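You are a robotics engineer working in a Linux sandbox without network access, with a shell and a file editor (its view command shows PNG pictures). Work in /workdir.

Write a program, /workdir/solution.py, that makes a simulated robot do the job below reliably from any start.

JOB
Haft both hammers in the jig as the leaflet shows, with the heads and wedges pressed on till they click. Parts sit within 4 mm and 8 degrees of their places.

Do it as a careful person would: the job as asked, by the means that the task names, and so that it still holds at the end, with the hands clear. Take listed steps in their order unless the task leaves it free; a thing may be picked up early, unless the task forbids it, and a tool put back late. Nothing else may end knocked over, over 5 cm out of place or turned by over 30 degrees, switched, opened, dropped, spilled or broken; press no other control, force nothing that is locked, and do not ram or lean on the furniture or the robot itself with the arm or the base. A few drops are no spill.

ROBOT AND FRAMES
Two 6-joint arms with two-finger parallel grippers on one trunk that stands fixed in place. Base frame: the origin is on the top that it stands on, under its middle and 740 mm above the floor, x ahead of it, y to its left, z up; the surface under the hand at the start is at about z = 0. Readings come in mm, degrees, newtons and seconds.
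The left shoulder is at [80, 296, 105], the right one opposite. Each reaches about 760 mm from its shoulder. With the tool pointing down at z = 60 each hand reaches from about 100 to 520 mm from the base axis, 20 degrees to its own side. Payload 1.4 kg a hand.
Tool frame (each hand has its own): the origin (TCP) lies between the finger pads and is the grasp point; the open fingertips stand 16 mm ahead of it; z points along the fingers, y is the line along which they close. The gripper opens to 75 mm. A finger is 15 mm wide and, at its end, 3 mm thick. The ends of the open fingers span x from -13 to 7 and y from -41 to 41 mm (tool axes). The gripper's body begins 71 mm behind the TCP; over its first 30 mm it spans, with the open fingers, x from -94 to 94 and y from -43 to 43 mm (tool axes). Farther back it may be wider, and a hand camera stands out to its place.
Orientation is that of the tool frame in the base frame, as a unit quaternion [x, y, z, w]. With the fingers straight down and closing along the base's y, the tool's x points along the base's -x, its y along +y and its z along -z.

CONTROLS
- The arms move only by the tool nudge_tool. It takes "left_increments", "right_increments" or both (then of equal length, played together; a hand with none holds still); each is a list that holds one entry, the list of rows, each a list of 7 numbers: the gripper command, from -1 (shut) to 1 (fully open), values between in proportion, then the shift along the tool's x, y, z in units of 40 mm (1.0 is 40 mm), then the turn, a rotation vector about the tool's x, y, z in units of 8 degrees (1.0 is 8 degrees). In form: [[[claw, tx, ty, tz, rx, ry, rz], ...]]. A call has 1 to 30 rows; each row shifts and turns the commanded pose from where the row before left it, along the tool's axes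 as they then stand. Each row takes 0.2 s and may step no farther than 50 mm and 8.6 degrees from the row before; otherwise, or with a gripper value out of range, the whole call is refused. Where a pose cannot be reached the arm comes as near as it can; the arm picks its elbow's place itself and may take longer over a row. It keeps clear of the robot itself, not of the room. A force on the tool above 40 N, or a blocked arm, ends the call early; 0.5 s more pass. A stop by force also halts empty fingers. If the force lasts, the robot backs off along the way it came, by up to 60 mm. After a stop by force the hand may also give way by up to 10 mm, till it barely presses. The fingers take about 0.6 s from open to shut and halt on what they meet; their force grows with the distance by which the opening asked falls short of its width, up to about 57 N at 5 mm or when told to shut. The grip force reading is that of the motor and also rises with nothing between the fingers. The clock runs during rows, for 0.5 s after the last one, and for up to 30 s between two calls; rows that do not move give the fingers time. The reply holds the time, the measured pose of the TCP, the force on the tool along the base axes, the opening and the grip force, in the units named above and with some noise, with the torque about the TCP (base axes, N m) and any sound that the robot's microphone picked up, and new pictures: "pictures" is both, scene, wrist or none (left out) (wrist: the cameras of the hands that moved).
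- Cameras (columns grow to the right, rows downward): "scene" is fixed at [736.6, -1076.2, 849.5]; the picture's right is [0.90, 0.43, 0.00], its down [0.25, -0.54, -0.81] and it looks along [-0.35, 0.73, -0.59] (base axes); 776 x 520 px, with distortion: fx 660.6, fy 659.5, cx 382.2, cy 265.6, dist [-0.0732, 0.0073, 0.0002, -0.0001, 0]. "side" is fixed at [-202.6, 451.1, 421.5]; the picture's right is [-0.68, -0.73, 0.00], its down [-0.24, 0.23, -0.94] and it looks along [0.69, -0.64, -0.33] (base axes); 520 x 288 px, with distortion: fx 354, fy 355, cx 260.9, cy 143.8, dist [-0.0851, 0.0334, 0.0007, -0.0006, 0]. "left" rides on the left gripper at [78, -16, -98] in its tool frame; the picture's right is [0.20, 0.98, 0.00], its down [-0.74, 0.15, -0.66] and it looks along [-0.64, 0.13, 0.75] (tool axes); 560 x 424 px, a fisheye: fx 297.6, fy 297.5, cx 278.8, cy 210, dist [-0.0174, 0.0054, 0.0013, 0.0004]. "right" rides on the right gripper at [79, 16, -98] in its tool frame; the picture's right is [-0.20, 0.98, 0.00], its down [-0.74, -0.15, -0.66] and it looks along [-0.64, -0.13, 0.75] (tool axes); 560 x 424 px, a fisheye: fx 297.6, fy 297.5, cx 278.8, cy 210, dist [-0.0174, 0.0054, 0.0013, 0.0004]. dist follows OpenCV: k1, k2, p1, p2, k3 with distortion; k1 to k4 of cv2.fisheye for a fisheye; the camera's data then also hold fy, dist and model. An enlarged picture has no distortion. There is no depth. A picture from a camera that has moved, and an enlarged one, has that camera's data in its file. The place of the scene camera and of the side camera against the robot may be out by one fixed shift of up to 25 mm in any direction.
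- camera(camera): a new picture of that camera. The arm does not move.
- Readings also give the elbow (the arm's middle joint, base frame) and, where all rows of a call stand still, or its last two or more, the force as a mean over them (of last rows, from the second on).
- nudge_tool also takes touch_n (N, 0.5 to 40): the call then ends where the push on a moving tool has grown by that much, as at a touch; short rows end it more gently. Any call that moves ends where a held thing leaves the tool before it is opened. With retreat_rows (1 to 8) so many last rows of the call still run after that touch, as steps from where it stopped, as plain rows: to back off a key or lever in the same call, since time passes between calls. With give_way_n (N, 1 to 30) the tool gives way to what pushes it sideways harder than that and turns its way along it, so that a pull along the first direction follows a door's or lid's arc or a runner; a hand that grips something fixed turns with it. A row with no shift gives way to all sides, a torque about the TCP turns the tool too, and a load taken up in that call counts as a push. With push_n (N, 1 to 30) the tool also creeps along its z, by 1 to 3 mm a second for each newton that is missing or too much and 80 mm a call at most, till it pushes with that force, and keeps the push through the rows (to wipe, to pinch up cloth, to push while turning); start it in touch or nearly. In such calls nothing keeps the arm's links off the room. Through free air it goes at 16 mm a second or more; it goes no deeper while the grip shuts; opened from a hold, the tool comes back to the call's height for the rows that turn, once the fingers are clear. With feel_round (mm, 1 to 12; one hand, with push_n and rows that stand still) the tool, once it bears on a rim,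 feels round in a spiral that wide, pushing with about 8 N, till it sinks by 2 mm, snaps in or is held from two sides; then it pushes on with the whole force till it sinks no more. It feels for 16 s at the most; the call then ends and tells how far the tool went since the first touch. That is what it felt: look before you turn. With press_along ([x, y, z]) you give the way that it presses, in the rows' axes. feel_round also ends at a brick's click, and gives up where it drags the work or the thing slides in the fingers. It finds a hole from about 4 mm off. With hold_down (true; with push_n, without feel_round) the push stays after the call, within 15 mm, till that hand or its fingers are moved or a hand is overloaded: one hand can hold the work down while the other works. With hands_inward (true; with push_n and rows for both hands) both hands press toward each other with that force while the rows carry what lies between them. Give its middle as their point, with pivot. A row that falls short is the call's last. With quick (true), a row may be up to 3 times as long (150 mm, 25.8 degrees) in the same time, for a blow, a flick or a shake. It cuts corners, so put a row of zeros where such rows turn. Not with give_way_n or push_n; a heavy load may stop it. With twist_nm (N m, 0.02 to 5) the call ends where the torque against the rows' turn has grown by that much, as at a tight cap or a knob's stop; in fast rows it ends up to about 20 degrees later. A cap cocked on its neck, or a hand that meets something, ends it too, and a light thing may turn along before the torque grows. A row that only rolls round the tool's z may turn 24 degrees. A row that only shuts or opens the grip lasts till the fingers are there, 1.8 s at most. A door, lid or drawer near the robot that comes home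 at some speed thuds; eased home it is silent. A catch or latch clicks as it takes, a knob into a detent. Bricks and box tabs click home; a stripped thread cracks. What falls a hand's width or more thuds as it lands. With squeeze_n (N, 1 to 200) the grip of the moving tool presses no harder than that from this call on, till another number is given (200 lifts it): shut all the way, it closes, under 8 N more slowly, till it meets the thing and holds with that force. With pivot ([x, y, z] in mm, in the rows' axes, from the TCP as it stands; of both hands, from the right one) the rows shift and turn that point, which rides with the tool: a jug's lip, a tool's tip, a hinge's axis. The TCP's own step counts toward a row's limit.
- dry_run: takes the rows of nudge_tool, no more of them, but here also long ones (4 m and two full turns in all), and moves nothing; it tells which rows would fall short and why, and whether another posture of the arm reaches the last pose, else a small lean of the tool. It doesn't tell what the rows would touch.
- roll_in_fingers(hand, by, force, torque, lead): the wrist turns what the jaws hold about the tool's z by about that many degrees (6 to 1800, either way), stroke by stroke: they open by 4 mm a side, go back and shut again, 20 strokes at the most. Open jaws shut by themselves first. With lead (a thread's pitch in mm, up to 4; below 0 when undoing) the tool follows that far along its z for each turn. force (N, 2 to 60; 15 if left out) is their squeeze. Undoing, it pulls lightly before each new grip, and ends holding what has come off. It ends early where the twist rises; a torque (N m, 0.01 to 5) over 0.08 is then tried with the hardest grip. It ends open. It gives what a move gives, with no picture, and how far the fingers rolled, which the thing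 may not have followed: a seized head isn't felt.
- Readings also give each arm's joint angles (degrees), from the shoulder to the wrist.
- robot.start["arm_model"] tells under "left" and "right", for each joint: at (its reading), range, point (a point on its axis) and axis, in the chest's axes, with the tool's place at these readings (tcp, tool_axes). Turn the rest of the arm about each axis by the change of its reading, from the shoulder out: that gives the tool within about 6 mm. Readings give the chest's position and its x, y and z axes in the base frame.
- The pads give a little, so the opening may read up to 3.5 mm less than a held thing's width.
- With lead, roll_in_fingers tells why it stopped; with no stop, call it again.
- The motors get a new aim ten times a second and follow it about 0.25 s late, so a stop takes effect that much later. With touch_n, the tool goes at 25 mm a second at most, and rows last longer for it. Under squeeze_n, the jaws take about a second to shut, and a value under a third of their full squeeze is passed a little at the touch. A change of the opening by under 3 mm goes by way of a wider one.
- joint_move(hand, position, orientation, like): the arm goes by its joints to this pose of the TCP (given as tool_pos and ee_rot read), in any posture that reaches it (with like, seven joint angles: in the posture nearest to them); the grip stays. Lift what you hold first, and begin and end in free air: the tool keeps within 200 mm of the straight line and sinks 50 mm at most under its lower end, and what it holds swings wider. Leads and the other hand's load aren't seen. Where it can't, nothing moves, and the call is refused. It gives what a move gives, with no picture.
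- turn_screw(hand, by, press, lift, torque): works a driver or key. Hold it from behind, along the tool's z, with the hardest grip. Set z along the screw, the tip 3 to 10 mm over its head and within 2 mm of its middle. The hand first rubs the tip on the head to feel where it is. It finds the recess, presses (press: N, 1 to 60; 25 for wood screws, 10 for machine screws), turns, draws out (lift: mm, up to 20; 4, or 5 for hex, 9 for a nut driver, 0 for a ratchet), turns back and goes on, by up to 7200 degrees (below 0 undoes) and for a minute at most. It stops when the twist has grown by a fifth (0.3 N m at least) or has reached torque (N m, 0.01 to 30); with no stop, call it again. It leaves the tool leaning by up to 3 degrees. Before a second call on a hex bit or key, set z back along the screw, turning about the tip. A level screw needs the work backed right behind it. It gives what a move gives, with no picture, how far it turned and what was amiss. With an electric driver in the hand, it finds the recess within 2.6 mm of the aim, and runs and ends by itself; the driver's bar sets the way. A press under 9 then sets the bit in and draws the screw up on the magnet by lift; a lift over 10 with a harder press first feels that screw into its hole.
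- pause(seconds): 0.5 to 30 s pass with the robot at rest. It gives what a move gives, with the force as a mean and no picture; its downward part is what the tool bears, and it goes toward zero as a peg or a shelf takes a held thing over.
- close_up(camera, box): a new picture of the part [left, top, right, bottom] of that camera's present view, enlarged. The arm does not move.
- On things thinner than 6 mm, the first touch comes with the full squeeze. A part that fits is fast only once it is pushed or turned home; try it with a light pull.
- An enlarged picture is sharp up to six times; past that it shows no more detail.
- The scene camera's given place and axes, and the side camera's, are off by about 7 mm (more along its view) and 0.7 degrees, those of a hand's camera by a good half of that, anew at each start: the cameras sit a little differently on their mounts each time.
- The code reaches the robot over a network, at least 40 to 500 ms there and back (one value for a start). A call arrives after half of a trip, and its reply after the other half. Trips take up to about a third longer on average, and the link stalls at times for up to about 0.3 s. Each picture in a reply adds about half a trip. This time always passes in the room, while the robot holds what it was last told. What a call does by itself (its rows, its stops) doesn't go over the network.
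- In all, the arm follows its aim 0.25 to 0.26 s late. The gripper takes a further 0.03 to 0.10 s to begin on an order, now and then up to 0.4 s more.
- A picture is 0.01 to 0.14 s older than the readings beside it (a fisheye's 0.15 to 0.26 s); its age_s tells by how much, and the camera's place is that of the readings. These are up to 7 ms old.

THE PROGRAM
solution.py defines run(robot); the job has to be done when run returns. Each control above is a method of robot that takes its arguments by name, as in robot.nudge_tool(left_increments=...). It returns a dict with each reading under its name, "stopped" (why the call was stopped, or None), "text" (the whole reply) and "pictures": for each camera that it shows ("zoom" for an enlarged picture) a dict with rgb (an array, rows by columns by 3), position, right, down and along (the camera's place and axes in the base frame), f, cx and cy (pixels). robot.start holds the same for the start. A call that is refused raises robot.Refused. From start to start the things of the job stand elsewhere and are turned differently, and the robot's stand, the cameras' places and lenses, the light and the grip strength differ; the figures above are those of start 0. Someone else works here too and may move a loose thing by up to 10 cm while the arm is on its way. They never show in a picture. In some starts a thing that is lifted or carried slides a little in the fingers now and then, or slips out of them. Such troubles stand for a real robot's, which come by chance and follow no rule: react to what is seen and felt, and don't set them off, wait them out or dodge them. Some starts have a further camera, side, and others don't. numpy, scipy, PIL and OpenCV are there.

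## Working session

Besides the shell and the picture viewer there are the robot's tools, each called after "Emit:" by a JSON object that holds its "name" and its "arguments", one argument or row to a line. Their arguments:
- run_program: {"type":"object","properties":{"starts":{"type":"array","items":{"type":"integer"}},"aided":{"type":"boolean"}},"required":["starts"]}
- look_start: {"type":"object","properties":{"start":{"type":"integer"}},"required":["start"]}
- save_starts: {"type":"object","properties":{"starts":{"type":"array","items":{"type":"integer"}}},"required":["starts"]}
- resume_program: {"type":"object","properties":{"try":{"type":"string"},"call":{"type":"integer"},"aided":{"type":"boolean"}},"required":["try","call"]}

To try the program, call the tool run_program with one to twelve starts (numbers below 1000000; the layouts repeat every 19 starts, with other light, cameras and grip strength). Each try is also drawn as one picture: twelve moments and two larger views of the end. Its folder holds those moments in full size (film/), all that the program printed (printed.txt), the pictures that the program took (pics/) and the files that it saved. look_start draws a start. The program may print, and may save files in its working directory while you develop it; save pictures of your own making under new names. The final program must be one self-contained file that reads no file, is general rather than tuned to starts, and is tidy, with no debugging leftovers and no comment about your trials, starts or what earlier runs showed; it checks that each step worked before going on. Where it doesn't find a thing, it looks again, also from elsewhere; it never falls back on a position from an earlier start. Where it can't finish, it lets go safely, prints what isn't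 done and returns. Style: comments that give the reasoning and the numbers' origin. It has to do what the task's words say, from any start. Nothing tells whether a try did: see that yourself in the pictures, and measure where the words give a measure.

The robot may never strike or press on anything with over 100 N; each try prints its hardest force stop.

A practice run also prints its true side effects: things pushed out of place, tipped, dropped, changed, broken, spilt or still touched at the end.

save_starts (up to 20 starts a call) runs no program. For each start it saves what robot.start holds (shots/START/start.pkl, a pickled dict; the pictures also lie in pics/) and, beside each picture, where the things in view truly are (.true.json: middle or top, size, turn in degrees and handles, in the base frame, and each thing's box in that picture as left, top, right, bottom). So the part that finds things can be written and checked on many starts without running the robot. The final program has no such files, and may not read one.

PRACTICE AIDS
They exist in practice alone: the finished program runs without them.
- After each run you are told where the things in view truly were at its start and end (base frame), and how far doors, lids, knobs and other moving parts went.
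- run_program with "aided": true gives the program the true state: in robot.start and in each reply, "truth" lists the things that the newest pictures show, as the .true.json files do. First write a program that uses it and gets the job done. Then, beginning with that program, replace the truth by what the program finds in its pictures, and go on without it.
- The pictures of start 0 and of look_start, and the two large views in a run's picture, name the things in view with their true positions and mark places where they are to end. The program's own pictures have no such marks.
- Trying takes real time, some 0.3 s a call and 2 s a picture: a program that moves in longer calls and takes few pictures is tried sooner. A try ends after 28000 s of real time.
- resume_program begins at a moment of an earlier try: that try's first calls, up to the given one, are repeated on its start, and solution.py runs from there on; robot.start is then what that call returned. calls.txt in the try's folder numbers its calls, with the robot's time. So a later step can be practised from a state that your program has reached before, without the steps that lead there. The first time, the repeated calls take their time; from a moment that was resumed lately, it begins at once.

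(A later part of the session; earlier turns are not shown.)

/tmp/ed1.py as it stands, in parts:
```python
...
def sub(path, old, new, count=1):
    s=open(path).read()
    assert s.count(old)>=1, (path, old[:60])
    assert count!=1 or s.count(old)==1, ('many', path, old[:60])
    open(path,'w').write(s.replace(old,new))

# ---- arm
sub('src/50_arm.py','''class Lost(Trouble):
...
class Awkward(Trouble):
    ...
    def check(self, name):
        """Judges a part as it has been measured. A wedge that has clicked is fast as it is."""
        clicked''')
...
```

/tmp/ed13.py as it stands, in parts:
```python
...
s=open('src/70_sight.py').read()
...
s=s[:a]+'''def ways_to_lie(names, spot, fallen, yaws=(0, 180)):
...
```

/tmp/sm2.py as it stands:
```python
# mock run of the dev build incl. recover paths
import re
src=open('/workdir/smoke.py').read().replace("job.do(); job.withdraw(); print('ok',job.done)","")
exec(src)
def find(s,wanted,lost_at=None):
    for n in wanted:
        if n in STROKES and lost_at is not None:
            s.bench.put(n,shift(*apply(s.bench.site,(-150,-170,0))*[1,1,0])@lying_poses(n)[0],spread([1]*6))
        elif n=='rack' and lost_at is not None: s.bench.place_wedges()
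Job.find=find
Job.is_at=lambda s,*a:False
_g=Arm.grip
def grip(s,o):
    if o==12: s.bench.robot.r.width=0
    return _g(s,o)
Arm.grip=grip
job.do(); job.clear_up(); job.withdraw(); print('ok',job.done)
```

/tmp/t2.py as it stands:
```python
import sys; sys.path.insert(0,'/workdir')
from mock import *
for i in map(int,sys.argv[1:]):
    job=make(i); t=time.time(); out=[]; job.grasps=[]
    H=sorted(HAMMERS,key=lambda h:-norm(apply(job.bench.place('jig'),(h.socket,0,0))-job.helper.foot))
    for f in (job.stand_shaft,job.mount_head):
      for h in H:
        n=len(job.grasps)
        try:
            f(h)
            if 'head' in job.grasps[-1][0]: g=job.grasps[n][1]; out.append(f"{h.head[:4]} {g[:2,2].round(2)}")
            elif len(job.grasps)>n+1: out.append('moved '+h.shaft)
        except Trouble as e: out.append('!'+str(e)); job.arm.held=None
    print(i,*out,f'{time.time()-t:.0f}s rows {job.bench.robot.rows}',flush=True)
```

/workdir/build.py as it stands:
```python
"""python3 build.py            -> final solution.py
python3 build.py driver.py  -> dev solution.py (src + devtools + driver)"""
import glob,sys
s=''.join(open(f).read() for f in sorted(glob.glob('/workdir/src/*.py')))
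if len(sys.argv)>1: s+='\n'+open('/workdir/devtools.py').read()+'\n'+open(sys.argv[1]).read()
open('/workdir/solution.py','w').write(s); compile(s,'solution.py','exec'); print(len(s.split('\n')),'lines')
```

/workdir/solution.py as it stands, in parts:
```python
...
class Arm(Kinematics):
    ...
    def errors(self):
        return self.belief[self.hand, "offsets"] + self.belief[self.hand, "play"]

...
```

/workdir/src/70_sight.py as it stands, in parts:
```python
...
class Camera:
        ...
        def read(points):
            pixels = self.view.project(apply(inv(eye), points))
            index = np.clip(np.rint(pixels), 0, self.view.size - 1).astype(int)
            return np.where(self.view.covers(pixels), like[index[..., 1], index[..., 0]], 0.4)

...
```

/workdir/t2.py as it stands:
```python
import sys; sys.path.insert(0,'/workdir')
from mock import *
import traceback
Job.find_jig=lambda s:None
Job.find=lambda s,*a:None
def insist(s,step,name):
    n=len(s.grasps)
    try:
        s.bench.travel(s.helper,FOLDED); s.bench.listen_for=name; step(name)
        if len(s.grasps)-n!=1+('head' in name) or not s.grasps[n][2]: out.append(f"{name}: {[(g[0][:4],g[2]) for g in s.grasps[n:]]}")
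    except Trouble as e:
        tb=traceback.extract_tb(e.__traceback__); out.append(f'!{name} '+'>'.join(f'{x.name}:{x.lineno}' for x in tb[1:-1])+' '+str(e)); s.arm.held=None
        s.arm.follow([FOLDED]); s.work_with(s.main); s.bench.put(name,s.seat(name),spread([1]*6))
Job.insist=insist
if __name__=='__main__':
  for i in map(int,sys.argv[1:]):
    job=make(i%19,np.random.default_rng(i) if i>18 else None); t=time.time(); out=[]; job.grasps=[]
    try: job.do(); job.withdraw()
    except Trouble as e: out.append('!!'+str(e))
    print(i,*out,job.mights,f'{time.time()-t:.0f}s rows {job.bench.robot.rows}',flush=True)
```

```bash
cd /workdir && cat src/00_head.py src/10_geometry.py src/20_solids.py src/25_things.py src/40_belief.py
```

```text
"""Haft two hammers in the jig: shafts, then heads, then wedges, as the leaflet shows."""

import collections
import contextlib
import itertools
import re

import cv2
import numpy as np
from scipy.spatial import ConvexHull
from scipy.spatial.transform import Rotation


# ---------------------------------------------------------------------------
# Poses (4 x 4 matrices, mm and degrees) and the arm's kinematics
# ---------------------------------------------------------------------------

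def pose(p=(0, 0, 0), R=None):
    T = np.eye(4)
    T[:3, 3] = p
    if R is not None:
        T[:3, :3] = R
    return T


def shift(x=0.0, y=0.0, z=0.0):
    return pose((x, y, z))


def turn(x=0.0, y=0.0, z=0.0):
    """The turn by a rotation vector in degrees."""
    return pose(R=cv2.Rodrigues(np.radians([x, y, z]))[0])


def inv(T):
    return pose(-T[:3, :3].T @ T[:3, 3], T[:3, :3].T)


def apply(T, points):
    return np.asarray(points, float) @ T[:3, :3].T + T[:3, 3]


def rotvec(T):
    return np.degrees(Rotation.from_matrix(T[:3, :3]).as_rotvec())


def step(v):
    """The pose for six numbers: a shift and a rotation vector."""
    return shift(*v[:3]) @ turn(*v[3:6])


def gap(A, B):
    """The six numbers that lead from pose A to pose B, in A's axes."""
    D = inv(A) @ B
    return np.concatenate([D[:3, 3], rotvec(D)])


def carry(D):
    """The matrix that turns a small step of a frame into that of a frame fixed to it at D."""
    R, p = D[:3, :3].T, D[:3, 3]
    return np.block([[R, np.radians(R @ np.cross(np.eye(3), p).T)], [np.zeros((3, 3)), R]])


def between(A, B, share):
    return A @ step(share * gap(A, B))


def norm(v):
    return np.linalg.norm(v, axis=-1)


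def unit(v):
    return v / np.maximum(norm(v), 1e-9)[..., None]


def heading(v):
    return np.degrees(np.arctan2(v[1], v[0]))


def wrap(angle):
    return (angle + 180) % 360 - 180


def angle_between(a, b):
    return np.degrees(np.arccos(np.clip(unit(a) @ unit(b), -1, 1)))


UP = np.array([0, 0, 1.0])
DOWN = turn(y=180)      # fingers down, closing along y, camera toward -x


class Kinematics:
    """One arm. Its lengths are those of robot.start["arm_model"], turned to the
    readings HOME, at which the upper arm stands upright and the tool points down."""

    HOME = np.array([0, 0, 90, 90, 90, 0.0])
    LOW = np.array([-148, -88, 2, -88, 2, -118.0])
    HIGH = np.array([173, 118, 175, 88, 178, 118.0])
    POINTS = np.array([[0, 0, 64], [20, 0, 105], [20, 0, 369], [265, 0, 429], [265, 0, 355], [265, 0, 355.0]])
    TOOL = shift(221, 0, 188.7) @ DOWN

    def __init__(self, hand):
        s = self.sign = 1 if hand == "right" else -1
        self.foot = np.array([60, -300.0 * s, 0])
        self.axes = np.array([[0, 0, s], [0, 1, 0], [0, 1, 0], [0, 1, 0], [-s, 0, 0], [0, 0, -s]], float)

    def links(self, q):
        """How each of the six links is displaced from its place at HOME."""
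        T, out = pose(self.foot), []
        for point, axis, angle in zip(self.POINTS, self.axes, q - self.HOME):
            M = turn(*(axis * angle))
            M[:3, 3] = point - M[:3, :3] @ point
            T = T @ M
            out.append(T)
        return out

    def forward(self, q):
        return self.links(q)[5] @ self.TOOL

    def rates(self, q, point):
        """How a point on the hand moves (mm) and turns (degrees) for a degree of each joint."""
        links = self.links(q)
        axes = np.array([L[:3, :3] @ axis for L, axis in zip(links, self.axes)])
        pivots = np.array([apply(L, p) for L, p in zip(links, self.POINTS)])
        return np.vstack([np.radians(np.cross(axes, point - pivots)).T, axes.T])

    def inverse(self, T):
        """The joints for a tool pose, and the room left to the nearest joint limit
        (degrees; below zero out of reach). The last two axes meet in the wrist
        point, which fixes the arm's plane; the rest is a triangle in that plane."""
        x, z = T[:3, 0], T[:3, 2]
        wrist = T[:3, 3] - 44 * x - 166.3 * z - self.foot
        swing = np.arctan2(wrist[1], wrist[0])
        out, across = np.array([np.cos(swing), np.sin(swing), 0]), np.array([-np.sin(swing), np.cos(swing), 0])
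        rise = np.arctan2(z[2], z @ out)
        r = np.hypot(wrist[0], wrist[1]) - 74 * np.cos(rise) - 20
        h = wrist[2] - 74 * np.sin(rise) - 105
        upper, fore = 264.0, np.hypot(245, 60)
        bend = np.arccos(np.clip((r * r + h * h - upper ** 2 - fore ** 2) / (2 * upper * fore), -1, 1))
        shoulder = 90 - np.degrees(np.arctan2(h, r) + np.arctan2(fore * np.sin(bend), upper + fore * np.cos(bend)))
        elbow = np.degrees(bend + np.arctan2(60, 245))
        x0 = np.sin(rise) * out - [0, 0, np.cos(rise)]
        q = np.array([self.sign * np.degrees(swing), shoulder, elbow,
                      wrap(90 - np.degrees(rise) - shoulder - elbow),
                      90 - self.sign * np.degrees(np.arcsin(np.clip(z @ across, -1, 1))),
                      self.sign * np.degrees(np.arctan2(x @ np.cross(z, x0), x @ x0))])
        return q, min((upper + fore - np.hypot(r, h)) / 2, (q - self.LOW).min(), (self.HIGH - q).min())

# ---------------------------------------------------------------------------
# Shapes of the things, for matching their outlines to pictures
# ---------------------------------------------------------------------------

WOOD, STEEL, HOLE, POLISH, SHINY, CUT = range(6)


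def oval(a, b, n=32):
    t = np.arange(n) * 2 * np.pi / n
    return np.stack([a * np.cos(t), b * np.sin(t)], 1)


def oblong(a, b, r=0.0):
    """A rectangle of half sides a and b with corners rounded to r."""
    t = np.radians([0, 22.5, 45, 67.5, 90] if r else [45])
    return np.vstack([np.stack([r * np.cos(t + k * np.pi / 2) + sx * (a - r),
                                r * np.sin(t + k * np.pi / 2) + sy * (b - r)], 1)
                      for k, (sx, sy) in enumerate([(1, 1), (-1, 1), (-1, -1), (1, -1)])])


def stack(sections, axis=2):
    """Rings of points from (place along the axis, outline) pairs."""
    rings = np.array([np.c_[outline, np.full(len(outline), at)] for at, outline in sections])
    return np.roll(rings, axis + 1, axis=2)


class Solid:
    """A body skinned over stacks of rings, with flat marks (rims of holes) on it.
    It keeps short bits of edge with the normals of the faces on their two sides,
    and the convex slices between the rings, which tell what it hides."""

    def __init__(self, bodies, marks=(), pitch=3.0, gloss=0.0):
        edges, self.slices, self.gloss = [], [], gloss
        for rings, material in bodies:
            ahead = np.roll(rings, -1, axis=1)
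            axis = unit(rings[-1].mean(0) - rings[0].mean(0))
            sides = unit(np.cross(ahead[1:] - rings[:-1], rings[1:] - ahead[:-1]))
            cap = np.broadcast_to(axis, sides[:1].shape)
            faces = np.concatenate([-cap, sides, cap])
            edges.append((rings, ahead, faces[:-1], faces[1:], material))
            edges.append((rings[:-1], rings[1:], np.roll(sides, 1, axis=1), sides, material))
            for low, high in zip(rings, rings[1:]):
                if np.ptp(np.r_[low, high] @ axis) > 0.05:
                    planes = ConvexHull(np.r_[low, high], qhull_options="QJ").equations
                    self.slices.append((planes[np.unique(planes.round(2), axis=0, return_index=True)[1]], material))
        for ring, normal, material in marks:
            face = np.broadcast_to(np.array(normal, float), ring.shape)
            ahead = np.roll(ring, -1, axis=0)
            outward = unit(np.cross(ahead - ring, face))
            outward *= np.sign(((ring - ring.mean(0)) * outward).sum(1))[:, None]
            edges.append((ring, ahead, face, 1e-3 * outward - face, -1 - material))
        rows = np.vstack([np.c_[np.hstack([np.reshape(v, (-1, 3)) for v in e[:4]]), np.full(np.size(e[0]) // 3, e[4])]
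                          for e in edges])
        length = norm(rows[:, 3:6] - rows[:, :3])
        rows, length = rows[length > 1e-3], length[length > 1e-3]
        count = np.ceil(length / pitch).astype(int)
        share = np.concatenate([(np.arange(n) + 0.5) / n for n in count])[:, None]
        rows = np.repeat(rows, count, axis=0)
        self.points = rows[:, :3] + share * (rows[:, 3:6] - rows[:, :3])
        self.along = unit(rows[:, 3:6] - rows[:, :3])
        self.left, self.right = rows[:, 6:9], rows[:, 9:12]
        self.is_mark = rows[:, 12] < 0
        self.material = np.where(self.is_mark, -1 - rows[:, 12], rows[:, 12]).astype(int)
        self.smooth = (self.left * self.right).sum(1) > np.cos(np.radians(28))
        self.corners = np.vstack([rings.reshape(-1, 3) for rings, _ in bodies])
        self.boxes = np.array([[rings.min((0, 1)), rings.max((0, 1))] for rings, _ in bodies])
        self.middle = (self.corners.min(0) + self.corners.max(0)) / 2
        self.radius = norm(self.corners - self.middle).max()

    def hides(self, eye, points, grow=0.0, beyond=None):
        """Which points lie behind or in this body, grown by some mm, as seen from the eye.
        For its black parts, the points beyond are tested instead, if there are any."""
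        hidden = np.zeros(len(points), bool)
        for planes, material in self.slices:
            room = grow - planes[:, :3] @ eye - planes[:, 3]
            rate = ((points if beyond is None or material != STEEL else beyond) - eye) @ planes[:, :3].T
            t = room / np.where(np.abs(rate) < 1e-9, 1e-9, rate)
            hidden |= np.where(rate < 0, t, 0).max(1) < np.minimum(np.where(rate >= 0, t, 1).min(1), 1)
        return hidden

    def outline(self, eye):
        """The bits of edge that bound the body or a mark as seen from the eye: their
        indices, and their outward normals at right angles to the line of sight. On shiny
        metal each face mirrors something else, so there all edges in view count. Glossy black
        steel ends where it is seen so flatly (gloss is the sine) that it mirrors what is behind."""
        rays = unit(self.points - eye)
        a, b = [(face * rays).sum(1) + self.gloss * (self.material == STEEL) for face in (self.left, self.right)]
        creases = (self.material == SHINY) & ~self.smooth & (np.maximum(a, b) < -0.1)
        chosen = np.flatnonzero(np.where(self.is_mark, a < -0.15, a * b < 0) | creases)
        rays, middle = rays[chosen], unit(self.left[chosen] + self.right[chosen])
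        normals = unit(np.cross(self.along[chosen], rays))
        normals *= np.copysign(1, (normals * middle).sum(1))[:, None]
        rounded = unit(middle - rays * (middle * rays).sum(1)[:, None])
        return chosen, np.where(self.smooth[chosen, None], rounded, normals)



# All sizes below were measured on enlarged pictures. Each part's frame has the axes
# that it has in the finished job: x along the jig, y toward the leaflet, z up.

JIG_TOP, SOCKET_FLOOR, SLOT_DEPTH = 74.0, 14.0, 12.0
RACK_TOP, RACK_FLOOR, WEDGE_LENGTH = 21.0, 10.0, 26.0


def rim(a, b, x, z):
    """The mouth of an oval hole in a face that looks up (z above zero) or down."""
    return np.c_[oval(a, b) + [x, 0], np.full(32, z)], (0, 0, np.sign(z)), HOLE


def shaft_shape(length, a, b, shoulder, tenon):
    """From the butt, at the origin, by way of the neck to the shoulder and the tenon."""
    profile = [(0, .9), (.008, 1), (.3, 1), (.4, .94), (.5, .89), (.6, .81), (.7, .72),
               (.8, .69), (.9, .74), (.96, .83), (1, .86)]
    rings = [(at * shoulder, oval(a * k, b * k)) for at, k in profile]
    slot, side = 1.85, tenon[1] - 0.2       # the slot is cut right through the tenon
    marks = [(stack([(length, outline)])[0], UP, kind) for outline, kind in ((oval(*tenon), WOOD), (oblong(slot, side), HOLE))]
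    marks += [(np.insert(oblong(slot, SLOT_DEPTH / 2) + [0, length - SLOT_DEPTH / 2], 1, y, axis=1), (0, np.sign(y), 0), CUT)
              for y in (-side, side)]
    return Solid([(stack(rings + [(shoulder + 0.01, oval(*tenon)), (length, oval(*tenon))]), WOOD)], marks, pitch=2.0)


def turned(profile):
    """A round body along x from (x, radius) pairs."""
    return stack([(x, oval(r, r)) for x, r in profile], 0)


def head_shape(black, face, eye, height, gloss=0.0):
    """Black bodies and a polished striking face. Where these meet, either may look the darker."""
    solid = Solid([(rings, STEEL) for rings in black] + [(face, POLISH)],
                  [rim(*eye, 0, z) for z in (-height / 2, height / 2)], gloss=gloss)
    solid.material[solid.points[:, 0] < face[..., 0].max() + 0.01] = POLISH
    return solid


def ball_pein_shape():
    ball = [(32.1 + 10.9 * np.sin(t), 10.9 * np.cos(t)) for t in np.radians(np.linspace(-46, 80, 10))]
    black = [stack([(z, oblong(16.9, 10.9, 3.8)) for z in (-12, 12)]), turned([(16.9, 8.8), (21, 6.9)] + ball),
             turned([(-37, 11.5), (-26.7, 11.5), (-21.4, 8.1), (-16.9, 8.8)])]
    return head_shape(black, turned([(-44.1, 10.1), (-42.3, 11.5), (-37, 11.5)]), (9.5, 6.5), 24)


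def cross_pein_shape():
    bar = stack([(x, oblong(13.4, h, 0.8)) for x, h in ((-45.3, 13.45), (28.4, 13.45), (59.4, 2.8), (60.1, 1.9))], 0)
    face = stack([(x, oblong(h, h, 2.2)) for x, h in ((-50.5, 12), (-49.6, 12.8), (-45.3, 12.8))], 0)
    return head_shape([bar], face, (11.8, 7.9), 27, gloss=0.15)


def wedge_shape(width):
    """A plate 4 mm thick that tapers to its thin end, at the origin."""
    return Solid([(stack([(z, oblong(half, width / 2)) for z, half in ((0, 0.4), (10, 2), (WEDGE_LENGTH, 2))]), SHINY)], pitch=0.6)


def finger_shape(side):
    """One finger in the tool's axes, with its pad at y = 0: a plate with a straight
    edge on the camera's side, which widens and thickens toward the hand."""
    sections = [(-71, -98, 27, 4), (-59, -95, 27, 4), (-46, -66, 21.4, 3.8), (-30, -45, 14.7, 1.8),
                (-11, -28.4, 7, 0.5), (14.5, -6.6, 2.5, 0)]
    rings = [(z, np.array([[7, 0], [7, thick], [x, thick], [x, relief]])) for z, x, thick, relief in sections]
    rings.append((16, np.array([[6, 0], [6, 1.9], [-5, 1.9], [-5, 0]])))
    return stack([(z, (ring * [1, side])[::side]) for z, ring in rings])


FINGERS = {side: Solid([(finger_shape(side), STEEL)]) for side in (1, -1)}
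OPEN_FINGERS = Solid([(finger_shape(side)[2:] + [0, 37.5 * side, 0], STEEL) for side in (1, -1)])
PALM = Solid([(stack([(z, oblong(52, 44) - [46, 0]) for z in (-95, -71)]), STEEL)])

SHAPES = {
    "jig": Solid([(stack([(z, oblong(112 - d, 52 - d, 1.5)) for z, d in ((0, 1), (1, 0), (13, 0), (14, 1))]), STEEL),
                  (stack([(z, oblong(100, 32, 4)) for z in (14, JIG_TOP)]), WOOD)],
                 [rim(13.6, 10.1, -65, JIG_TOP), rim(16.6, 12.1, 65, JIG_TOP)]),
    "rack": Solid([(stack([(z, oblong(42, 20, 3)) for z in (0, RACK_TOP)]), WOOD)]),
    "hickory shaft": shaft_shape(250, 13, 9.5, 226, (9, 6)),
    "ash shaft": shaft_shape(275, 16, 11.5, 248, (11, 7.3)),
    "ball pein head": ball_pein_shape(),
    "cross pein head": cross_pein_shape(),
    "narrow wedge": wedge_shape(10),
    "wide wedge": wedge_shape(13),
}

# The leaflet puts the ball pein on the hickory shaft, in the jig's left socket, and the
# cross pein on the ash shaft, in the right one; both striking faces look to the left.
Hammer = collections.namedtuple("Hammer", "shaft head wedge socket length butt head_height head_width slot")
HAMMERS = [Hammer("hickory shaft", "ball pein head", "narrow wedge", -65, 250, (26, 19), 24, 23, -22),
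           Hammer("ash shaft", "cross pein head", "wide wedge", 65, 275, (32, 23), 27, 27, 22)]
HAMMER_OF = {name: hammer for hammer in HAMMERS for name in hammer[:3]}
STROKES = {name: stroke for hammer in HAMMERS       # how far each part slides, from the first touch till it is home
           for name, stroke in zip(hammer, (JIG_TOP - SOCKET_FLOOR, hammer.head_height, SLOT_DEPTH))}
WEIGHTS = {"hickory shaft": 0.6, "ash shaft": 0.9, "ball pein head": 2.8, "cross pein head": 4.9,
           "narrow wedge": 0.0, "wide wedge": 0.0, "rack": 0.5}      # newtons, from the arm's sag


# ---------------------------------------------------------------------------
# What is known, and how well
# ---------------------------------------------------------------------------

def spread(sizes, frame=None):
    """The covariance of a pose's error from six standard deviations. These hold in its own
    axes, or in those of another frame, in which the pose is then given."""
    A = np.diag(np.asarray(sizes, float)) if frame is None else carry(frame) * sizes
    return A @ A.T


class Belief:
    """Everything that is known only roughly, as one Kalman filter: the joints' errors,
    the cameras' mountings and the things' poses. Each unknown is six numbers. Since their
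    errors are kept together, two things seen in one picture are known against each other
    far better than either is known in the room."""

    def __init__(self):
        self.slots, self.anchors, self.used = {}, {}, set()
        self.x, self.cov = np.zeros(0), np.zeros((0, 0))

    def __getitem__(self, name):
        self.used.add(name)
        x, anchor = self.x[self.slots[name]], self.anchors[name]
        return x.copy() if anchor is None else anchor @ step(x)

    def rates(self, f):
        """The pose that f() works out from the unknowns, and its derivative by them."""
        self.used = set()
        T, J = f(), np.zeros((6, len(self.x)))
        for slot in [self.slots[name] for name in self.used]:
            for i in range(slot.start, slot.stop):
                self.x[i] += 0.01
                D = inv(T) @ f()
                self.x[i] -= 0.01
                J[:, i] = 100 * np.r_[D[:3, 3], np.degrees(D[[2, 0, 1], [1, 2, 0]] - D[[1, 2, 0], [2, 0, 1]]) / 2]
        return T, J

    def doubt(self, f):
        """The standard deviations of the pose f()."""
        J = self.rates(f)[1]
        return np.sqrt(np.diag(J @ self.cov @ J.T))

    def set(self, name, value, error):
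        """Starts an unknown anew: as a pose, as a function of the others that gives a pose,
        or (None) as six plain numbers about zero."""
        if name not in self.slots:
            self.slots[name] = slice(len(self.x), len(self.x) + 6)
            self.x, self.cov = np.pad(self.x, (0, 6)), np.pad(self.cov, (0, 6))
        anchor, J = self.rates(value) if callable(value) else (value, np.zeros((6, len(self.x))))
        slot, shared = self.slots[name], J @ self.cov
        own = shared @ J.T + error
        self.cov[slot], self.cov[:, slot] = shared, shared.T
        self.cov[slot, slot], self.x[slot], self.anchors[name] = own, 0, anchor

    def loosen(self, name, error):
        self.cov[self.slots[name], self.slots[name]] += error

    def fade(self, name, keep, error):
        """Lets an unknown that wanders about zero forget all but a share of its past."""
        slot = self.slots[name]
        self.x[slot] *= keep
        self.cov[slot] *= keep
        self.cov[:, slot] *= keep
        self.loosen(name, (1 - keep ** 2) * error)

    def learn(self, f, fit, error):
        """Takes in a fit of the pose f(). error is what no fit can get below."""
        weight = np.linalg.inv(fit.cov) - np.linalg.inv(fit.prior)
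        blunt = np.linalg.inv(np.eye(6) + weight @ error)
        weight, pull = blunt @ weight, blunt @ np.linalg.solve(fit.cov, fit.x)
        before = self.x.copy()
        for _ in range(2):      # once more from the new estimate, as turns of some degrees aren't linear
            T, J = self.rates(f)
            now = gap(fit.T, T)
            J = np.linalg.solve(carry(turn(*now[3:])), J)
            gain = self.cov @ J.T @ np.linalg.inv(np.eye(6) + weight @ J @ self.cov @ J.T)
            self.x = before + gain @ (pull - weight @ (now + J @ (before - self.x)))
        self.cov = self.cov - gain @ weight @ J @ self.cov
        self.cov = (self.cov + self.cov.T) / 2
```

```bash
cd /workdir && cat src/30_vision.py src/70_sight.py | head -c 29900
```

```text
# ---------------------------------------------------------------------------
# Pictures, and fitting outlines to them
# ---------------------------------------------------------------------------

def soft(x):
    return 1 / (1 + np.exp(-np.clip(x, -30, 30)))


def tints(rgb):
    """Log red over green, log green over blue and log brightness. The first two
    do not change with shadow; the offset of 8 tames the grain in dark pixels."""
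    rgb = rgb + np.float32(8)
    return np.stack([np.log(rgb[..., 0] / rgb[..., 1]), np.log(rgb[..., 1] / rgb[..., 2]),
                     np.log(rgb @ np.float32([0.3, 0.5, 0.2]))], -1)


class View:
    """A picture with its camera. Colours are taken relative to the green mat, which
    cancels the light and the camera's cast. Where the mat's tints aren't known yet,
    it is the least red of the large bright areas."""

    def __init__(self, picture, mat=None):
        self.rgb = cv2.GaussianBlur(np.asarray(picture["rgb"], np.float32), (0, 0), 0.7)
        self.size = np.array(self.rgb.shape[1::-1])
        axes = np.array([picture["right"], picture["down"], picture["along"]], float).T
        self.told = pose(picture["position"], Rotation.from_matrix(axes).as_matrix())
        self.f = np.array([picture["f"], picture.get("fy", picture["f"])], float)
        self.centre = np.array([picture["cx"], picture["cy"]], float)
        self.model, self.dist = picture.get("model"), np.array(picture.get("dist", np.zeros(5)), float)
        every = tints(cv2.resize(self.rgb, None, fx=0.25, fy=0.25, interpolation=cv2.INTER_AREA)).reshape(-1, 3)
        if mat is None:
            bright = every[every[:, 2] > np.percentile(every[:, 2], 85) - 0.75]
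            mat = np.median(bright[np.abs(bright[:, 0] - np.percentile(bright[:, 0], 12)) < 0.04], axis=0)
        green = every[(norm(every[:, :2] - mat[:2]) < 0.07) & (every[:, 2] > mat[2] - 0.9)]
        self.mat = mat if len(green) < 0.1 * len(every) else np.append(mat[:2], np.percentile(green[:, 2], 65))

    def project(self, points):
        """Pixels of points given in the camera's frame."""
        xy, z, k = points[..., :2], points[..., 2:], self.dist
        if self.model == "fisheye":
            r = np.maximum(norm(xy)[..., None], 1e-9)
            t = np.arctan2(r, z)
            return self.centre + self.f * xy / r * t * np.polyval([k[3], k[2], k[1], k[0], 1], t * t)
        xy = np.where(z > 1, xy / np.maximum(z, 1), 1e3)
        r2 = np.minimum((xy * xy).sum(-1, keepdims=True), 1.5)
        return self.centre + self.f * xy * (1 + k[0] * r2 + k[1] * r2 * r2)

    def covers(self, pixels, border=3):
        inside = ((pixels >= border) & (pixels <= self.size - 1 - border)).all(-1)
        return inside & (norm(pixels - self.centre) < 305) if self.model == "fisheye" else inside

    def colours(self, pixels):
        flat = np.float32(pixels).reshape(-1, 2)
        rows = np.resize(flat, (-(-len(flat) // 512), 512, 2))
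        rgb = cv2.remap(self.rgb, rows, None, cv2.INTER_LINEAR, borderMode=cv2.BORDER_REPLICATE)
        return rgb.reshape(-1, 3)[:len(flat)].reshape(*pixels.shape[:-1], 3)

    def likeness(self, rgb):
        """How much colours look like wood, steel and a hole, 0 to 1. Against the mat, greys read
        about +0.27 red and -0.2 yellow, the woods over +0.5 red; the blackened steel is
        under half as bright even on its lit side."""
        red, yellow, light = np.moveaxis(tints(rgb) - self.mat, -1, 0)
        wood = soft((red + 0.5 * yellow - 0.38) / 0.05)
        not_green = soft((red - yellow - 0.17) / 0.04)
        steel = (1 - wood) * np.maximum(not_green * soft((-0.3 - light) / 0.08), soft((-1.0 - light) / 0.08))
        return np.stack([wood, steel, soft(-light / 0.4)], -1)

    def mask(self, material):
        """How much each pixel looks like a material. A small shiny thing may have any colour,
        but stands out from its surroundings."""
        if material != SHINY:
            return self.likeness(self.rgb)[..., material]
        ground = cv2.medianBlur(np.uint8(self.rgb), 31)
        return soft((norm((tints(self.rgb) - tints(ground)) * [1, 1, 0.5]) - 0.15) / 0.03)


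class Edges:
    """What a picture shows across the outline that a solid would have at the pose T (in
    the camera's frame): for each bit of the outline, how strong a fitting edge is at each
    pixel's distance along its normal, up to reach. Screens are what may stand in the way:
    (solid, its pose in the camera's frame, a margin)."""

    def __init__(self, view, solid, T, reach, screens, most=260):
        eye = inv(T)[:3, 3]
        chosen, normals = solid.outline(eye)
        points = solid.points[chosen]
        pixels = view.project(apply(T, points))
        keep = np.flatnonzero(view.covers(pixels))
        cell = 3.0      # pixels: edges nearer than this to each other would tell the same twice
        while True:
            cells = np.floor(pixels[keep] / cell) @ [1, 4096] + 0.1 * solid.material[chosen[keep]]
            keep = keep[np.unique(cells, return_index=True)[1]]
            if len(keep) <= most:
                break
            cell *= 1.4
        # Marks stay in view when they are flush with something. Black before black shows no edge,
        # so for steel the line of sight has to be clear beyond the outline as well.
        lifted = points + 0.4 * normals + 0.8 * unit(eye - points) + 2 * solid.left[chosen] * solid.is_mark[chosen, None]
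        beyond = np.where(solid.material[chosen, None] == STEEL, eye + 2 * (points + normals - eye), lifted)
        for other, place, margin in [(solid, T, 0.0), *screens]:
            into = inv(place) @ T
            keep = keep[~other.hides(inv(place)[:3, 3], apply(into, lifted[keep]), margin, apply(into, beyond[keep]))]
        self.count, self.reach = len(keep), reach
        if not self.count:
            return
        self.points, self.normals, self.pixels = points[keep], normals[keep], pixels[keep]
        self.material = solid.material[chosen[keep]]
        across = view.project(apply(T, self.points + 0.1 * self.normals)) - self.pixels
        self.scale = norm(across) / 0.1       # pixels per mm
        self.lever = np.c_[self.normals, np.radians(np.cross(self.points, self.normals))] * self.scale[:, None]
        across = unit(across)
        line = self.pixels[:, None] + np.arange(-reach - 2, reach + 3.0)[:, None] * across[:, None]
        aside = across[:, None, ::-1] * [1.2, -1.2]
        rgb = (view.colours(line - aside) + view.colours(line) + view.colours(line + aside)) / 3
        like = view.likeness(rgb)[np.arange(self.count), :, np.minimum(self.material, HOLE)]
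        drop = np.clip(like[:, :-4] - like[:, 4:], 0, 1)
        fits = np.where(self.material[:, None] == HOLE, np.minimum(8 * drop, 1), 0.3 * like[:, :-4] + 0.7 * drop)
        fits[self.material > HOLE] = 0.4        # a mirror may have any colour, and so may what shows through a cut
        self.slope = norm(rgb[:, 3:-1] - rgb[:, 1:-3]) / 2 * view.covers(line[:, 2:-2], 1)
        self.strength = fits * self.slope / (self.slope + 5)

    def peaks(self):
        """The four best edges on each normal: offsets to a fraction of a pixel, strengths."""
        s, row = self.slope, np.arange(self.count)[:, None]
        top = (s[:, 1:-1] > s[:, :-2]) & (s[:, 1:-1] >= s[:, 2:])
        strength = np.where(top, self.strength[:, 1:-1], 0)
        best = np.argsort(-strength, axis=1)[:, :4]
        before, at, after = s[row, best], s[row, best + 1], s[row, best + 2]
        fraction = 0.5 * (after - before) / np.maximum(2 * at - before - after, 1e-6)
        return best + 1 - self.reach + np.clip(fraction, -0.5, 0.5), strength[row, best]


class Fit:
    """Finds the step x from an expected pose T (in the camera's frame; prior is the
    covariance of x) that lays a solid's outline on a picture's edges. share is then the
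    part of the visible outline that lies on an edge, and found counts those bits."""

    def __init__(self, view, solid, T, prior, screens=(), seed=0):
        self.view, self.solid, self.T, self.prior, self.screens = view, solid, T, prior, screens
        self.x, self.cov, self.searched = np.zeros(6), prior, False
        self.share, self.found, self.marks = 0.0, 0, 0
        if self.measure(1).count < 8:
            return
        doubt = np.sqrt(np.percentile((self.edges.lever @ prior * self.edges.lever).sum(1), 80))     # pixels
        last = max(0.8, 0.12 * np.median(self.edges.scale))      # the shapes are good to a tenth of a mm or two
        if doubt > 3 * last:
            self.search(int(min(3 * doubt + 4, 90)), seed)
        for width in np.geomspace(np.clip(doubt, 2 * last, 6 * last), last, 4):
            self.refine(width, last)

    def measure(self, reach):
        self.edges = Edges(self.view, self.solid, self.T @ step(self.x), reach, self.screens)
        return self.edges

    def rates(self):
        """How many pixels each bit of the outline moves outward for each part of x."""
        return self.edges.lever @ carry(turn(*self.x[3:]))

    def search(self, reach, seed, rounds=6, tries=500):
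        """A wide search for a first hold: draws of x are scored by the edge strength
        under their outlines, and the draws close in on the best ones."""
        random, cov, self.searched = np.random.default_rng(seed), self.prior * 1.5, True
        for _ in range(rounds):
            if self.measure(reach).count < 8:
                return
            draws = random.standard_normal((tries, 6)) @ np.linalg.cholesky(cov).T
            moved = draws @ self.rates().T
            blur = float(np.clip(0.2 * moved.std(), 1.0, 12))
            field = np.pad(cv2.GaussianBlur(self.edges.strength, (0, 1), blur, sigmaY=1e-3), ((0, 0), (1, 1)))
            index = np.clip(np.rint(moved + reach + 1), 0, field.shape[1] - 1).astype(int)
            total = self.x + draws
            score = field[np.arange(len(field)), index].mean(1)
            score *= np.exp(-0.01 * (total @ np.linalg.inv(self.prior) * total).sum(1))
            best = draws[np.argsort(-score)[:tries // 20]]
            self.x = self.x + best[:6].mean(0)
            cov = np.cov(best.T) + 0.08 * cov

    def refine(self, width, last):
        """Least squares to the nearest strong edges within a band (pixels)."""
        self.share, self.found = 0.0, 0
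        if self.measure(int(3 * width + 3)).count < 8:
            return
        rates, (offsets, strengths) = self.rates(), self.edges.peaks()
        dx, row, pull = np.zeros(6), np.arange(len(rates)), np.linalg.inv(self.prior)
        for _ in range(4):
            trust = strengths * np.exp(-0.5 * ((offsets - (rates @ dx)[:, None]) / (1.5 * width)) ** 2)
            best = trust.argmax(1)
            # Neighbouring bits share their errors, so each counts as if twice as vague.
            weight = trust[row, best] / max(width, 2 * last) ** 2
            self.cov = np.linalg.inv(rates.T @ (weight[:, None] * rates) + pull)
            dx = self.cov @ (rates.T @ (weight * offsets[row, best]) - pull @ self.x)
        self.x = self.x + dx
        near = max(2 * width, 0.4 * np.median(self.edges.scale))
        self.hits = (strengths[row, best] > 0.1) & (np.abs(offsets[row, best] - rates @ dx) < near)
        faint = np.isin(self.edges.material, (HOLE, POLISH, CUT))      # these often show no edge at all
        self.found, self.marks = self.hits.sum(), (self.hits & faint).sum()
        self.share = self.found / np.where(self.hits | ~faint, 1, 0.4).sum()

    def own(self):
        """How many of the hits cannot be the outline of something black that lies behind."""
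        inside = apply(self.T @ step(self.x), (self.edges.points - 4 * self.edges.normals)[self.hits])
        for other, place, margin in self.screens:
            back = inv(place)
            inside = inside[~other.hides(back[:3, 3], apply(back, inside), margin, apply(back, 2 * inside))]
        return len(inside)

    def merit(self):
        """The hits less the misses."""
        return self.found * (2 - 1 / self.share) if self.found else -np.inf


# ---------------------------------------------------------------------------
# Looking
# ---------------------------------------------------------------------------

LEVEL = turn(y=90)      # a level tool that points along x, with its camera below
SUNK = 5.0              # a fit that puts a thing deeper into the table than the camera can err is wrong


def on_floor(solid, T):
    """A solid, turned by T, that touches the table with its middle over the origin."""
    return shift(z=-apply(T, solid.corners - solid.middle)[:, 2].min()) @ T @ shift(*-solid.middle)


def lying_poses(name):
    """The ways a thing can lie on the table with its middle at the origin and its length along x."""
    turns = {"shaft": [turn(z=-90) @ turn(x=-90)], "head": [turn(), turn(x=-90)],
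             "wedge": [turn(y=90), turn(x=90) @ turn(y=90)]}
    return [on_floor(SHAPES[name], T) for T in turns.get(name.split()[-1], [turn()])]


def ways_to_lie(names, spot, fallen, yaws=(0, 180)):
    """Guesses (name, pose) along a spot's x. A head that has fallen may also rest on a long edge."""
    def on_edge(name):
        return [on_floor(SHAPES[name], turn(x=roll)) for roll in (-45, 45) if fallen and "head" in name]

    return [(name, spot @ turn(z=yaw) @ T) for name in names for T in lying_poses(name) + on_edge(name) for yaw in yaws]


def lowest(name, T):
    return apply(T, SHAPES[name].corners)[:, 2].min()


def on_table(name, T, mm, degrees):
    """The error of a pose that may be off along the table and about the upright."""
    frame = shift(*apply(T, SHAPES[name].middle))
    return spread([mm, mm, 0.4, 0.2, 0.2, degrees], inv(frame) @ T)


class Camera:
    """A hand's camera or the scene camera. Its true mounting is one of the unknowns."""

    def __init__(self, bench, name, arm=None):
        self.bench, self.belief, self.name, self.arm = bench, bench.belief, name, arm
        self.view = self.wide = View(bench.robot.start["pictures"][name])
        self.mat = None if arm else self.wide.mat       # at the start a hand may see little of the mat
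        self.mount = inv(arm.forward(arm.q)) @ self.view.told if arm else self.view.told
        error = [2.5, 2.5, 5.5, 0.4, 0.4, 0.4] if arm else [14, 14, 18, 0.8, 0.8, 0.8]      # the data sheet's
        self.belief.set((name, "mount"), self.mount, spread(error))

    def pose(self):
        mount = self.belief[self.name, "mount"]
        return self.arm.tool() @ mount if self.arm else mount

    def faces(self, point):
        return self.wide.covers(self.wide.project(apply(inv(self.pose()), point)), -40)

    def shoot(self, points=None):
        """Takes a picture, enlarged around some points (base frame) if they are given."""
        size = self.wide.size - 1
        pixels = [0 * size, size] if points is None else self.wide.project(apply(inv(self.pose()), points))
        low, high = np.clip([np.min(pixels, axis=0) - 8, np.max(pixels, axis=0) + 8], 0, size)
        share = max(*(high - low) / size, 1 / 6)
        if share > 0.7:
            picture = self.bench.call("camera", camera=self.name)["pictures"][self.name]
        else:
            middle = np.clip((low + high) / 2, share * size / 2, size - share * size / 2)
            box = np.r_[middle - share * size / 2, middle + share * size / 2].astype(int).tolist()
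            picture = self.bench.call("close_up", camera=self.name, box=box)["pictures"]["zoom"]
        self.view = View(picture, self.mat)
        self.mat = self.view.mat
        if self.arm:
            self.arm.is_at(self.arm.inverse(self.view.told @ inv(self.mount))[0])

    def screens(self, but=()):
        """All that may hide something from this camera, with its pose in the camera's frame."""
        bench, screens = self.bench, []
        for arm in bench.arms:
            tool = arm.tool()
            screens += [(FINGERS[side], tool @ shift(y=side * arm.width / 2), 1.0) for side in FINGERS]
            screens.append((PALM, tool, 2.0))
            if arm is not self.arm:
                balls = bench.balls(arm)
                screens.append((Balls(balls[balls[:, 3] >= 14]), np.eye(4), 0.0))
        screens += [(SHAPES[name], bench.place(name), 0.5) for name in bench.things if name not in but]
        return [(solid, inv(self.pose()) @ T, margin) for solid, T, margin in screens]

    def fit(self, solid, place, error=0.0, screens=()):
        """Fits a solid, expected at place() and with some more error, to the latest picture."""
        def seen():
            return inv(self.pose()) @ place()

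        T, J = self.belief.rates(seen)
        # No fit is better than the shapes are known; that tells most along the line of sight.
        sight = inv(T)[:3, 3] - solid.middle
        floor = spread([0.1] * 3 + [0.1 + 8 / solid.radius] * 3, shift(*-solid.middle))
        floor[:3, :3] += np.outer(sight, sight) * (0.002 + 0.15 / solid.radius) ** 2
        fits = []
        for seed in range(3):       # a wide search may catch on the wrong edges
            fits.append(Fit(self.view, solid, T, J @ self.belief.cov @ J.T + error + floor, screens, seed))
            if fits[-1].share > 0.88 or not fits[-1].searched:
                break
        fit = max(fits, key=Fit.merit)
        if CUT in solid.material:       # a shaft's oval outline misleads by degrees as to its turn; its slot does not
            floor[5, 5] += (1 if fit.marks >= 12 else 20) ** 2
        fit.floor = floor
        return fit

    def learn(self, place, fit):
        self.belief.learn(lambda: inv(self.pose()) @ place(), fit, fit.floor)

    def see_fingers(self):
        """The open fingers show where on the hand the camera truly sits."""
        fit = self.fit(OPEN_FINGERS, self.arm.tool, screens=[(PALM, inv(self.pose()) @ self.arm.tool(), 2.0)])
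        if fit.share > 0.6:
            self.learn(self.arm.tool, fit)

    def see(self, name, wider=(), least=0.6):
        """Looks for a thing where it is believed to be, and with each of the wider errors if
        that fits better. Returns whether it was found; None if it is out of view."""
        def place():
            return self.bench.place(name)

        screens, best = self.screens([name]), None
        for error in (0.0, *wider):
            fit = self.fit(SHAPES[name], place, error, screens)
            if best is None or (fit.share > best[0].share + 0.05 and fit.merit() > best[0].merit()
                                and lowest(name, place() @ step(fit.x)) > -SUNK):
                best = fit, error
            if best[0].share > 0.93:
                break
        fit, error = best
        if fit.share < least or fit.found < 20:
            return None if fit.edges.count < 35 else False
        self.belief.loosen(name, error)
        self.learn(place, fit)
        return True

    def sees_rolled(self, name):
        """Whether a head, which looks much alike from all sides, fits better when rolled about its length."""
        error, screens = spread([3, 3, 3, 1, 3, 3]), self.screens([name])
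        shares = [self.fit(SHAPES[name], lambda: self.bench.place(name) @ turn(x=roll), error, screens).share
                  for roll in (0, 45, 90, 135)]
        return max(shares) > shares[0] + 0.08

    def leaning(self, name, T):
        """The further error of a pose on the table if the thing leans on something: it
        is then tilted, and nearer along the line of sight. None if there is nothing to lean on."""
        middle = SHAPES[name].middle
        if self.bench.room_at(apply(T, middle), name) > SHAPES[name].radius + 10:
            return None
        sight = unit(apply(inv(T), self.pose()[:3, 3]) - middle)
        error = spread([0, 0, 0, 12, 12, 12], shift(*-middle))
        error[:3, :3] += np.outer(sight, sight) * 25 ** 2
        return error

    def convinces(self, name, T, fit, leans):
        """Many a corner looks rather like a wedge, so that has to fit all round. Of other things,
        the less there is to see, the better it has to fit. A stretch of the jig's black plate
        looks like part of a head. Nothing can lie in the table, the jig or the rack."""
        found, least = (60, 0.89) if "wedge" in name else (40, 0.72 if fit.found > 85 else 0.8)
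        if fit.share < least + 0.04 * leans or fit.found < found or "head" in name and fit.own() < 55:
            return False
        placed = T @ step(fit.x)
        ground = self.bench.ground(apply(placed, [SHAPES[name].middle]))[0]
        return (-lowest(name, placed) if leans else ground - lowest(name, T)) < 2 * SUNK

    def choose(self, guesses, fallen):
        """Of some guesses (name, pose on the table), takes the one that fits best, if any does."""
        screens = self.screens([name for name, _ in guesses])
        for leans in range(1 + fallen):
            best = 0, None
            for name, T in guesses:
                more = self.leaning(name, T) if leans else 0.0
                if more is None:
                    continue
                fit = self.fit(SHAPES[name], lambda: T, on_table(name, T, 9, 6) + more, screens)
                if fit.share > best[0] and self.convinces(name, T, fit, leans):
                    best = fit.share, (name, T, more, fit)
            if best[1]:
                name, T, more, fit = best[1]
                self.bench.put(name, T, on_table(name, T, 200, 30) + more)     # the guess came from this picture
                self.learn(lambda: self.bench.place(name), fit)
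                return name
        return None

    def spots(self, name):
        """Where on the table a thing may lie, by colour alone: poses at which points inside
        it show its material and points around it do not. The best come first."""
        bench, solid, lying, eye = self.bench, SHAPES[name], lying_poses(name)[0], self.pose()
        corners = apply(lying, solid.corners[-40:] if name == "jig" else solid.corners)
        half, middle = np.ptp(corners, axis=0) / 2, (corners.min(0) + corners.max(0)) / 2
        like = self.view.mask(STEEL if "head" in name else SHINY if "wedge" in name else WOOD)
        pitch = min(7, 0.6 * half[1])
        centres = np.mgrid[-60:760:pitch, -760:760:pitch, 0:1].reshape(3, -1).T
        centres[:, 2] = middle[2] + bench.ground(centres) * ("wedge" in name)

        def read(points):
            pixels = self.view.project(apply(inv(eye), points))
            index = np.clip(np.rint(pixels), 0, self.view.size - 1).astype(int)
            return np.where(self.view.covers(pixels), like[index[..., 1], index[..., 0]], 0.4)

        slant = norm(centres[:, :2] - eye[:2, 3]) / np.maximum(eye[2, 3] - centres[:, 2], 1)
        keep = np.flatnonzero((read(centres) > 0.6) & (slant < 2.6) & (bench.to_leaflet(centres) > 0))
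        for other, T, margin in self.screens([name]) + [(Balls(bench.feet()), inv(eye), 0.0)]:
            start, points = inv(T)[:3, 3], apply(inv(eye @ T), centres[keep])
            keep = keep[~other.hides(start, points, margin + half[2] / 4, 2 * points - start if "head" in name else None)]
        if not len(keep):
            return []
        keep = keep[::len(keep) // 3000 + 1]
        centres, blur = centres[keep], half[2] * slant[keep] + pitch
        inner = np.array([[x, y, 0] for x in np.linspace(-0.85, 0.85, 7) for y in (-0.4, 0.4)]) * half
        ring = np.array([[x, y, 0] for x in np.linspace(-0.8, 0.8, 5) for y in (-1, 1)] + [[-1, 0, 0], [1, 0, 0]] * 2)
        outer = ring * half + np.trunc(ring) * blur[:, None, None]
        yaws = np.arange(0, 180, min(400 / half[0], 12))
        scores = np.array([read(centres[:, None] + apply(turn(z=yaw), inner)).mean(1)
                           - read(centres[:, None] + apply(turn(z=yaw), outer)).mean(1) for yaw in yaws])
        found = []
        while len(found) < (5 if "wedge" in name else 3) and scores.max() > 0.55:
            yaw, at = np.unravel_index(scores.argmax(), scores.shape)
            found.append(shift(*centres[at] - middle[2] * UP) @ turn(z=yaws[yaw]))
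            scores[:, norm(centres - centres[at]) < max(0.7 * half[0], 35)] = 0
        return found

    def find(self, wanted, fallen=False):
        """Searches a new picture for things that lie on the table, and enlarges each likely
        spot to tell which thing it is and which way round. Returns the names found."""
        bench, found, tried = self.bench, [], []
        self.shoot()
        for name, spot in [(name, spot) for name in wanted for spot in self.spots(name)]:
            kind = name.split()[-1]
            if name in found or any(other == kind and norm(p - spot[:3, 3]) < 30 for other, p in tried):
                continue
            tried.append((kind, spot[:3, 3]))
            alike = [other for other in wanted if other.endswith(kind) and other not in found]
            self.shoot(apply(spot @ lying_poses(name)[0], SHAPES[name].corners * 1.15))
            if kind == "shaft":     # against the mat, hickory reads about 0.62 red and ash 0.43
                red = self.tint(apply(spot, np.linspace((-80, 0, 12), (80, 0, 12), 17)))[0]
                alike = [other for other in alike if ("hickory" in other) == (red > 0.53)]
            guesses = ways_to_lie(alike, spot, fallen)
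            if kind == "wedge":     # it may also stand on its thick end
                guesses += [(name, spot @ turn(z=yaw) @ on_floor(SHAPES[name], turn(x=180))) for yaw in range(0, 180, 30)]
            if kind in ("jig", "rack"):     # alike from both sides: the front faces the robot, or the way it did
                back = bench.place(name)[:3, 1] if name in self.belief.slots else spot[:3, 3]
                guesses = [max(guesses, key=lambda guess: guess[1][:3, 1] @ back)]
            found.append(self.choose(guesses, fallen and name in STROKES))
            if found[-1] and kind == "head":        # the right side up may have caught on wrong edges at first
                T = bench.place(found[-1]) @ shift(*SHAPES[found[-1]].middle)
                spot = shift(*T[:2, 3]) @ turn(z=heading(T[:3, 0]))
                self.choose(ways_to_lie(found[-1:], spot, fallen, [0]), fallen)
            if found[-1] == "rack":
                self.tell_ends()
                bench.place_wedges()
        return [name for name in found if name]

    def tint(self, points):
        """The middling tints, against the mat, at some points in the latest picture."""
        return np.median(tints(self.view.colours(self.view.project(apply(inv(self.pose()), points)))), axis=0) - self.mat

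    def tell_ends(self):
        """The rack looks the same from both ends, but the wide wedge's top is brass."""
        bench, top = self.bench, np.array([[0, y, RACK_FLOOR + WEDGE_LENGTH] for y in np.linspace(-3, 3, 5)])
        narrow, wide = [self.tint(apply(bench.place("rack") @ shift(hammer.slot), top))[1] for hammer in HAMMERS]
        if narrow > wide and len(bench.racked) == 2:
            bench.put("rack", lambda: bench.place("rack") @ turn(z=180), 0.0)

    def aimed(self, target, azimuth, elevation, distance, roll=0.0):
        """The tool pose from which the camera sees a point in the free part of its picture,
        which is 20 degrees from the tool's z toward the fingers."""
        sight = shift(*target) @ turn(z=azimuth) @ turn(y=elevation) @ LEVEL @ shift(z=-distance)
        return sight @ turn(z=roll) @ turn(y=20) @ shift(*-self.mount[:3, 3])
```

```bash
cd /workdir && (OMP_NUM_THREADS=1 timeout 500 python3 t2.py 0 1 2 3 4 5 6 7 8 9 > /tmp/a.txt & OMP_NUM_THREADS=1 timeout 500 python3 t2.py 10 11 12 13 14 15 16 17 18 > /tmp/b.txt; wait); cut -c1-200 /tmp/a.txt /tmp/b.txt; OMP_NUM_THREADS=1 python3 /tmp/sm2.py 0 | tail -3
python3 - <<'EOF'
import re
p='/workdir/src/20_solids.py'; s=open(p).read()
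print(repr(s[:12]),repr(s[-30:]))
print(repr(open('/workdir/src/10_geometry.py').read()[-12:]),repr(open('/workdir/src/25_things.py').read()[:12]))
EOF
```

```text
0 [10, 10, 25, 29, 29, 22, 21] 11s rows 1051
1 [20, 22, 25, 25, 13, 22, 21] 13s rows 1081
2 narrow wedge: [('rack', True), ('narr', True)] [10, 14, 26, 30, 30, 20, 21] 14s rows 1147
3 [10, 10, 25, 29, 29, 22, 21] 11s rows 1108
4 hickory shaft: [('hick', True), ('hick', True)] [30, 26, 29, 29, 19, 26, 22] 11s rows 1160
5 ash shaft: [('ash ', True), ('ash ', True)] [10, 10, 25, 29, 29, 22, 21] 11s rows 1140
6 [20, 22, 25, 25, 13, 22, 21] 10s rows 1135
7 hickory shaft: [('hick', True), ('hick', True)] wide wedge: [('rack', True), ('wide', True)] [20, 22, 25, 25, 13, 18, 21] 15s rows 1194
8 [10, 10, 25, 29, 29, 22, 25] 14s rows 1114
9 [20, 22, 25, 25, 13, 22, 21] 11s rows 1113
10 wide wedge: [('rack', True), ('wide', True)] [30, 26, 29, 29, 19, 21, 22] 13s rows 1218
11 wide wedge: [('rack', True), ('wide', True)] [17, 32, 27, 31, 31, 19, 25] 20s rows 1239
12 ash shaft: [('ash ', True), ('ash ', True)] [10, 10, 25, 29, 29, 22, 21] 12s rows 1157
13 [23, 23, 25, 25, 15, 23, 21] 12s rows 1077
14 [23, 23, 25, 25, 15, 21, 21] 13s rows 1118
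15 [10, 10, 25, 29, 29, 22, 21] 12s rows 1114
16 [30, 26, 29, 29, 19, 26, 22] 13s rows 1134
17 hickory shaft: [('hick', True), ('hick', True)] [23, 23, 25, 25, 15, 23, 21] 12s rows 1177
18 [10, 10, 25, 29, 29, 22, 21] 12s rows 1084
ok ['ash shaft', 'hickory shaft', 'cross pein head', 'ball pein head', 'wide wedge', 'narrow wedge']
'# ----------' 'en, None], rounded, normals)\n\n'
' q).min())\n\n' '\n\n# All size'
```

```bash
cd /workdir && python3 - <<'EOF'
import glob
for p in sorted(glob.glob('src/*.py')):
    s=open(p).read().strip('\n')+'\n'
    if '00_' not in p: s='\n\n'+s
    open(p,'w').write(s)
exec(open('/tmp/ed1.py').read().split('# ---- arm')[0])
sub('/workdir/src/00_head.py','''"""Haft two hammers in the jig: shafts, then heads, then wedges, as the leaflet shows."""''',
'''"""Haft two hammers in the jig: shafts, then heads, then wedges, as the leaflet shows.

The parts fit to within a millimetre, while the arms are soft and their readings are off by
several. So each part is steered by sight: outlines of the known shapes are fitted to enlarged
pictures from both hands, and one filter keeps the things' poses together with the robot's
errors. The arm nearer to the jig works; the other one looks on from the side. Each step ends
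with a check. If it fails, the part is found anew and the step is tried again.
"""''')
EOF
python3 build.py && awk '{ if (length>130) print FILENAME": "FNR": "length }' solution.py; awk '{ if (length>120) n++ } END {print n}' solution.py; python3 -m pyflakes solution.py 2>&1 | head; grep -n -i -E "start [0-9]|trial|earlier run|debug|TODO|layout" solution.py; mkdir -p old/src_032 && cp src/* old/src_032/ && cp solution.py old/sol_032.py
```

```text
2339 lines
solution.py: 305: 131
solution.py: 1607: 132
solution.py: 2049: 133
solution.py: 2109: 131
solution.py: 2115: 137
20
python3.13: No module named pyflakes
```

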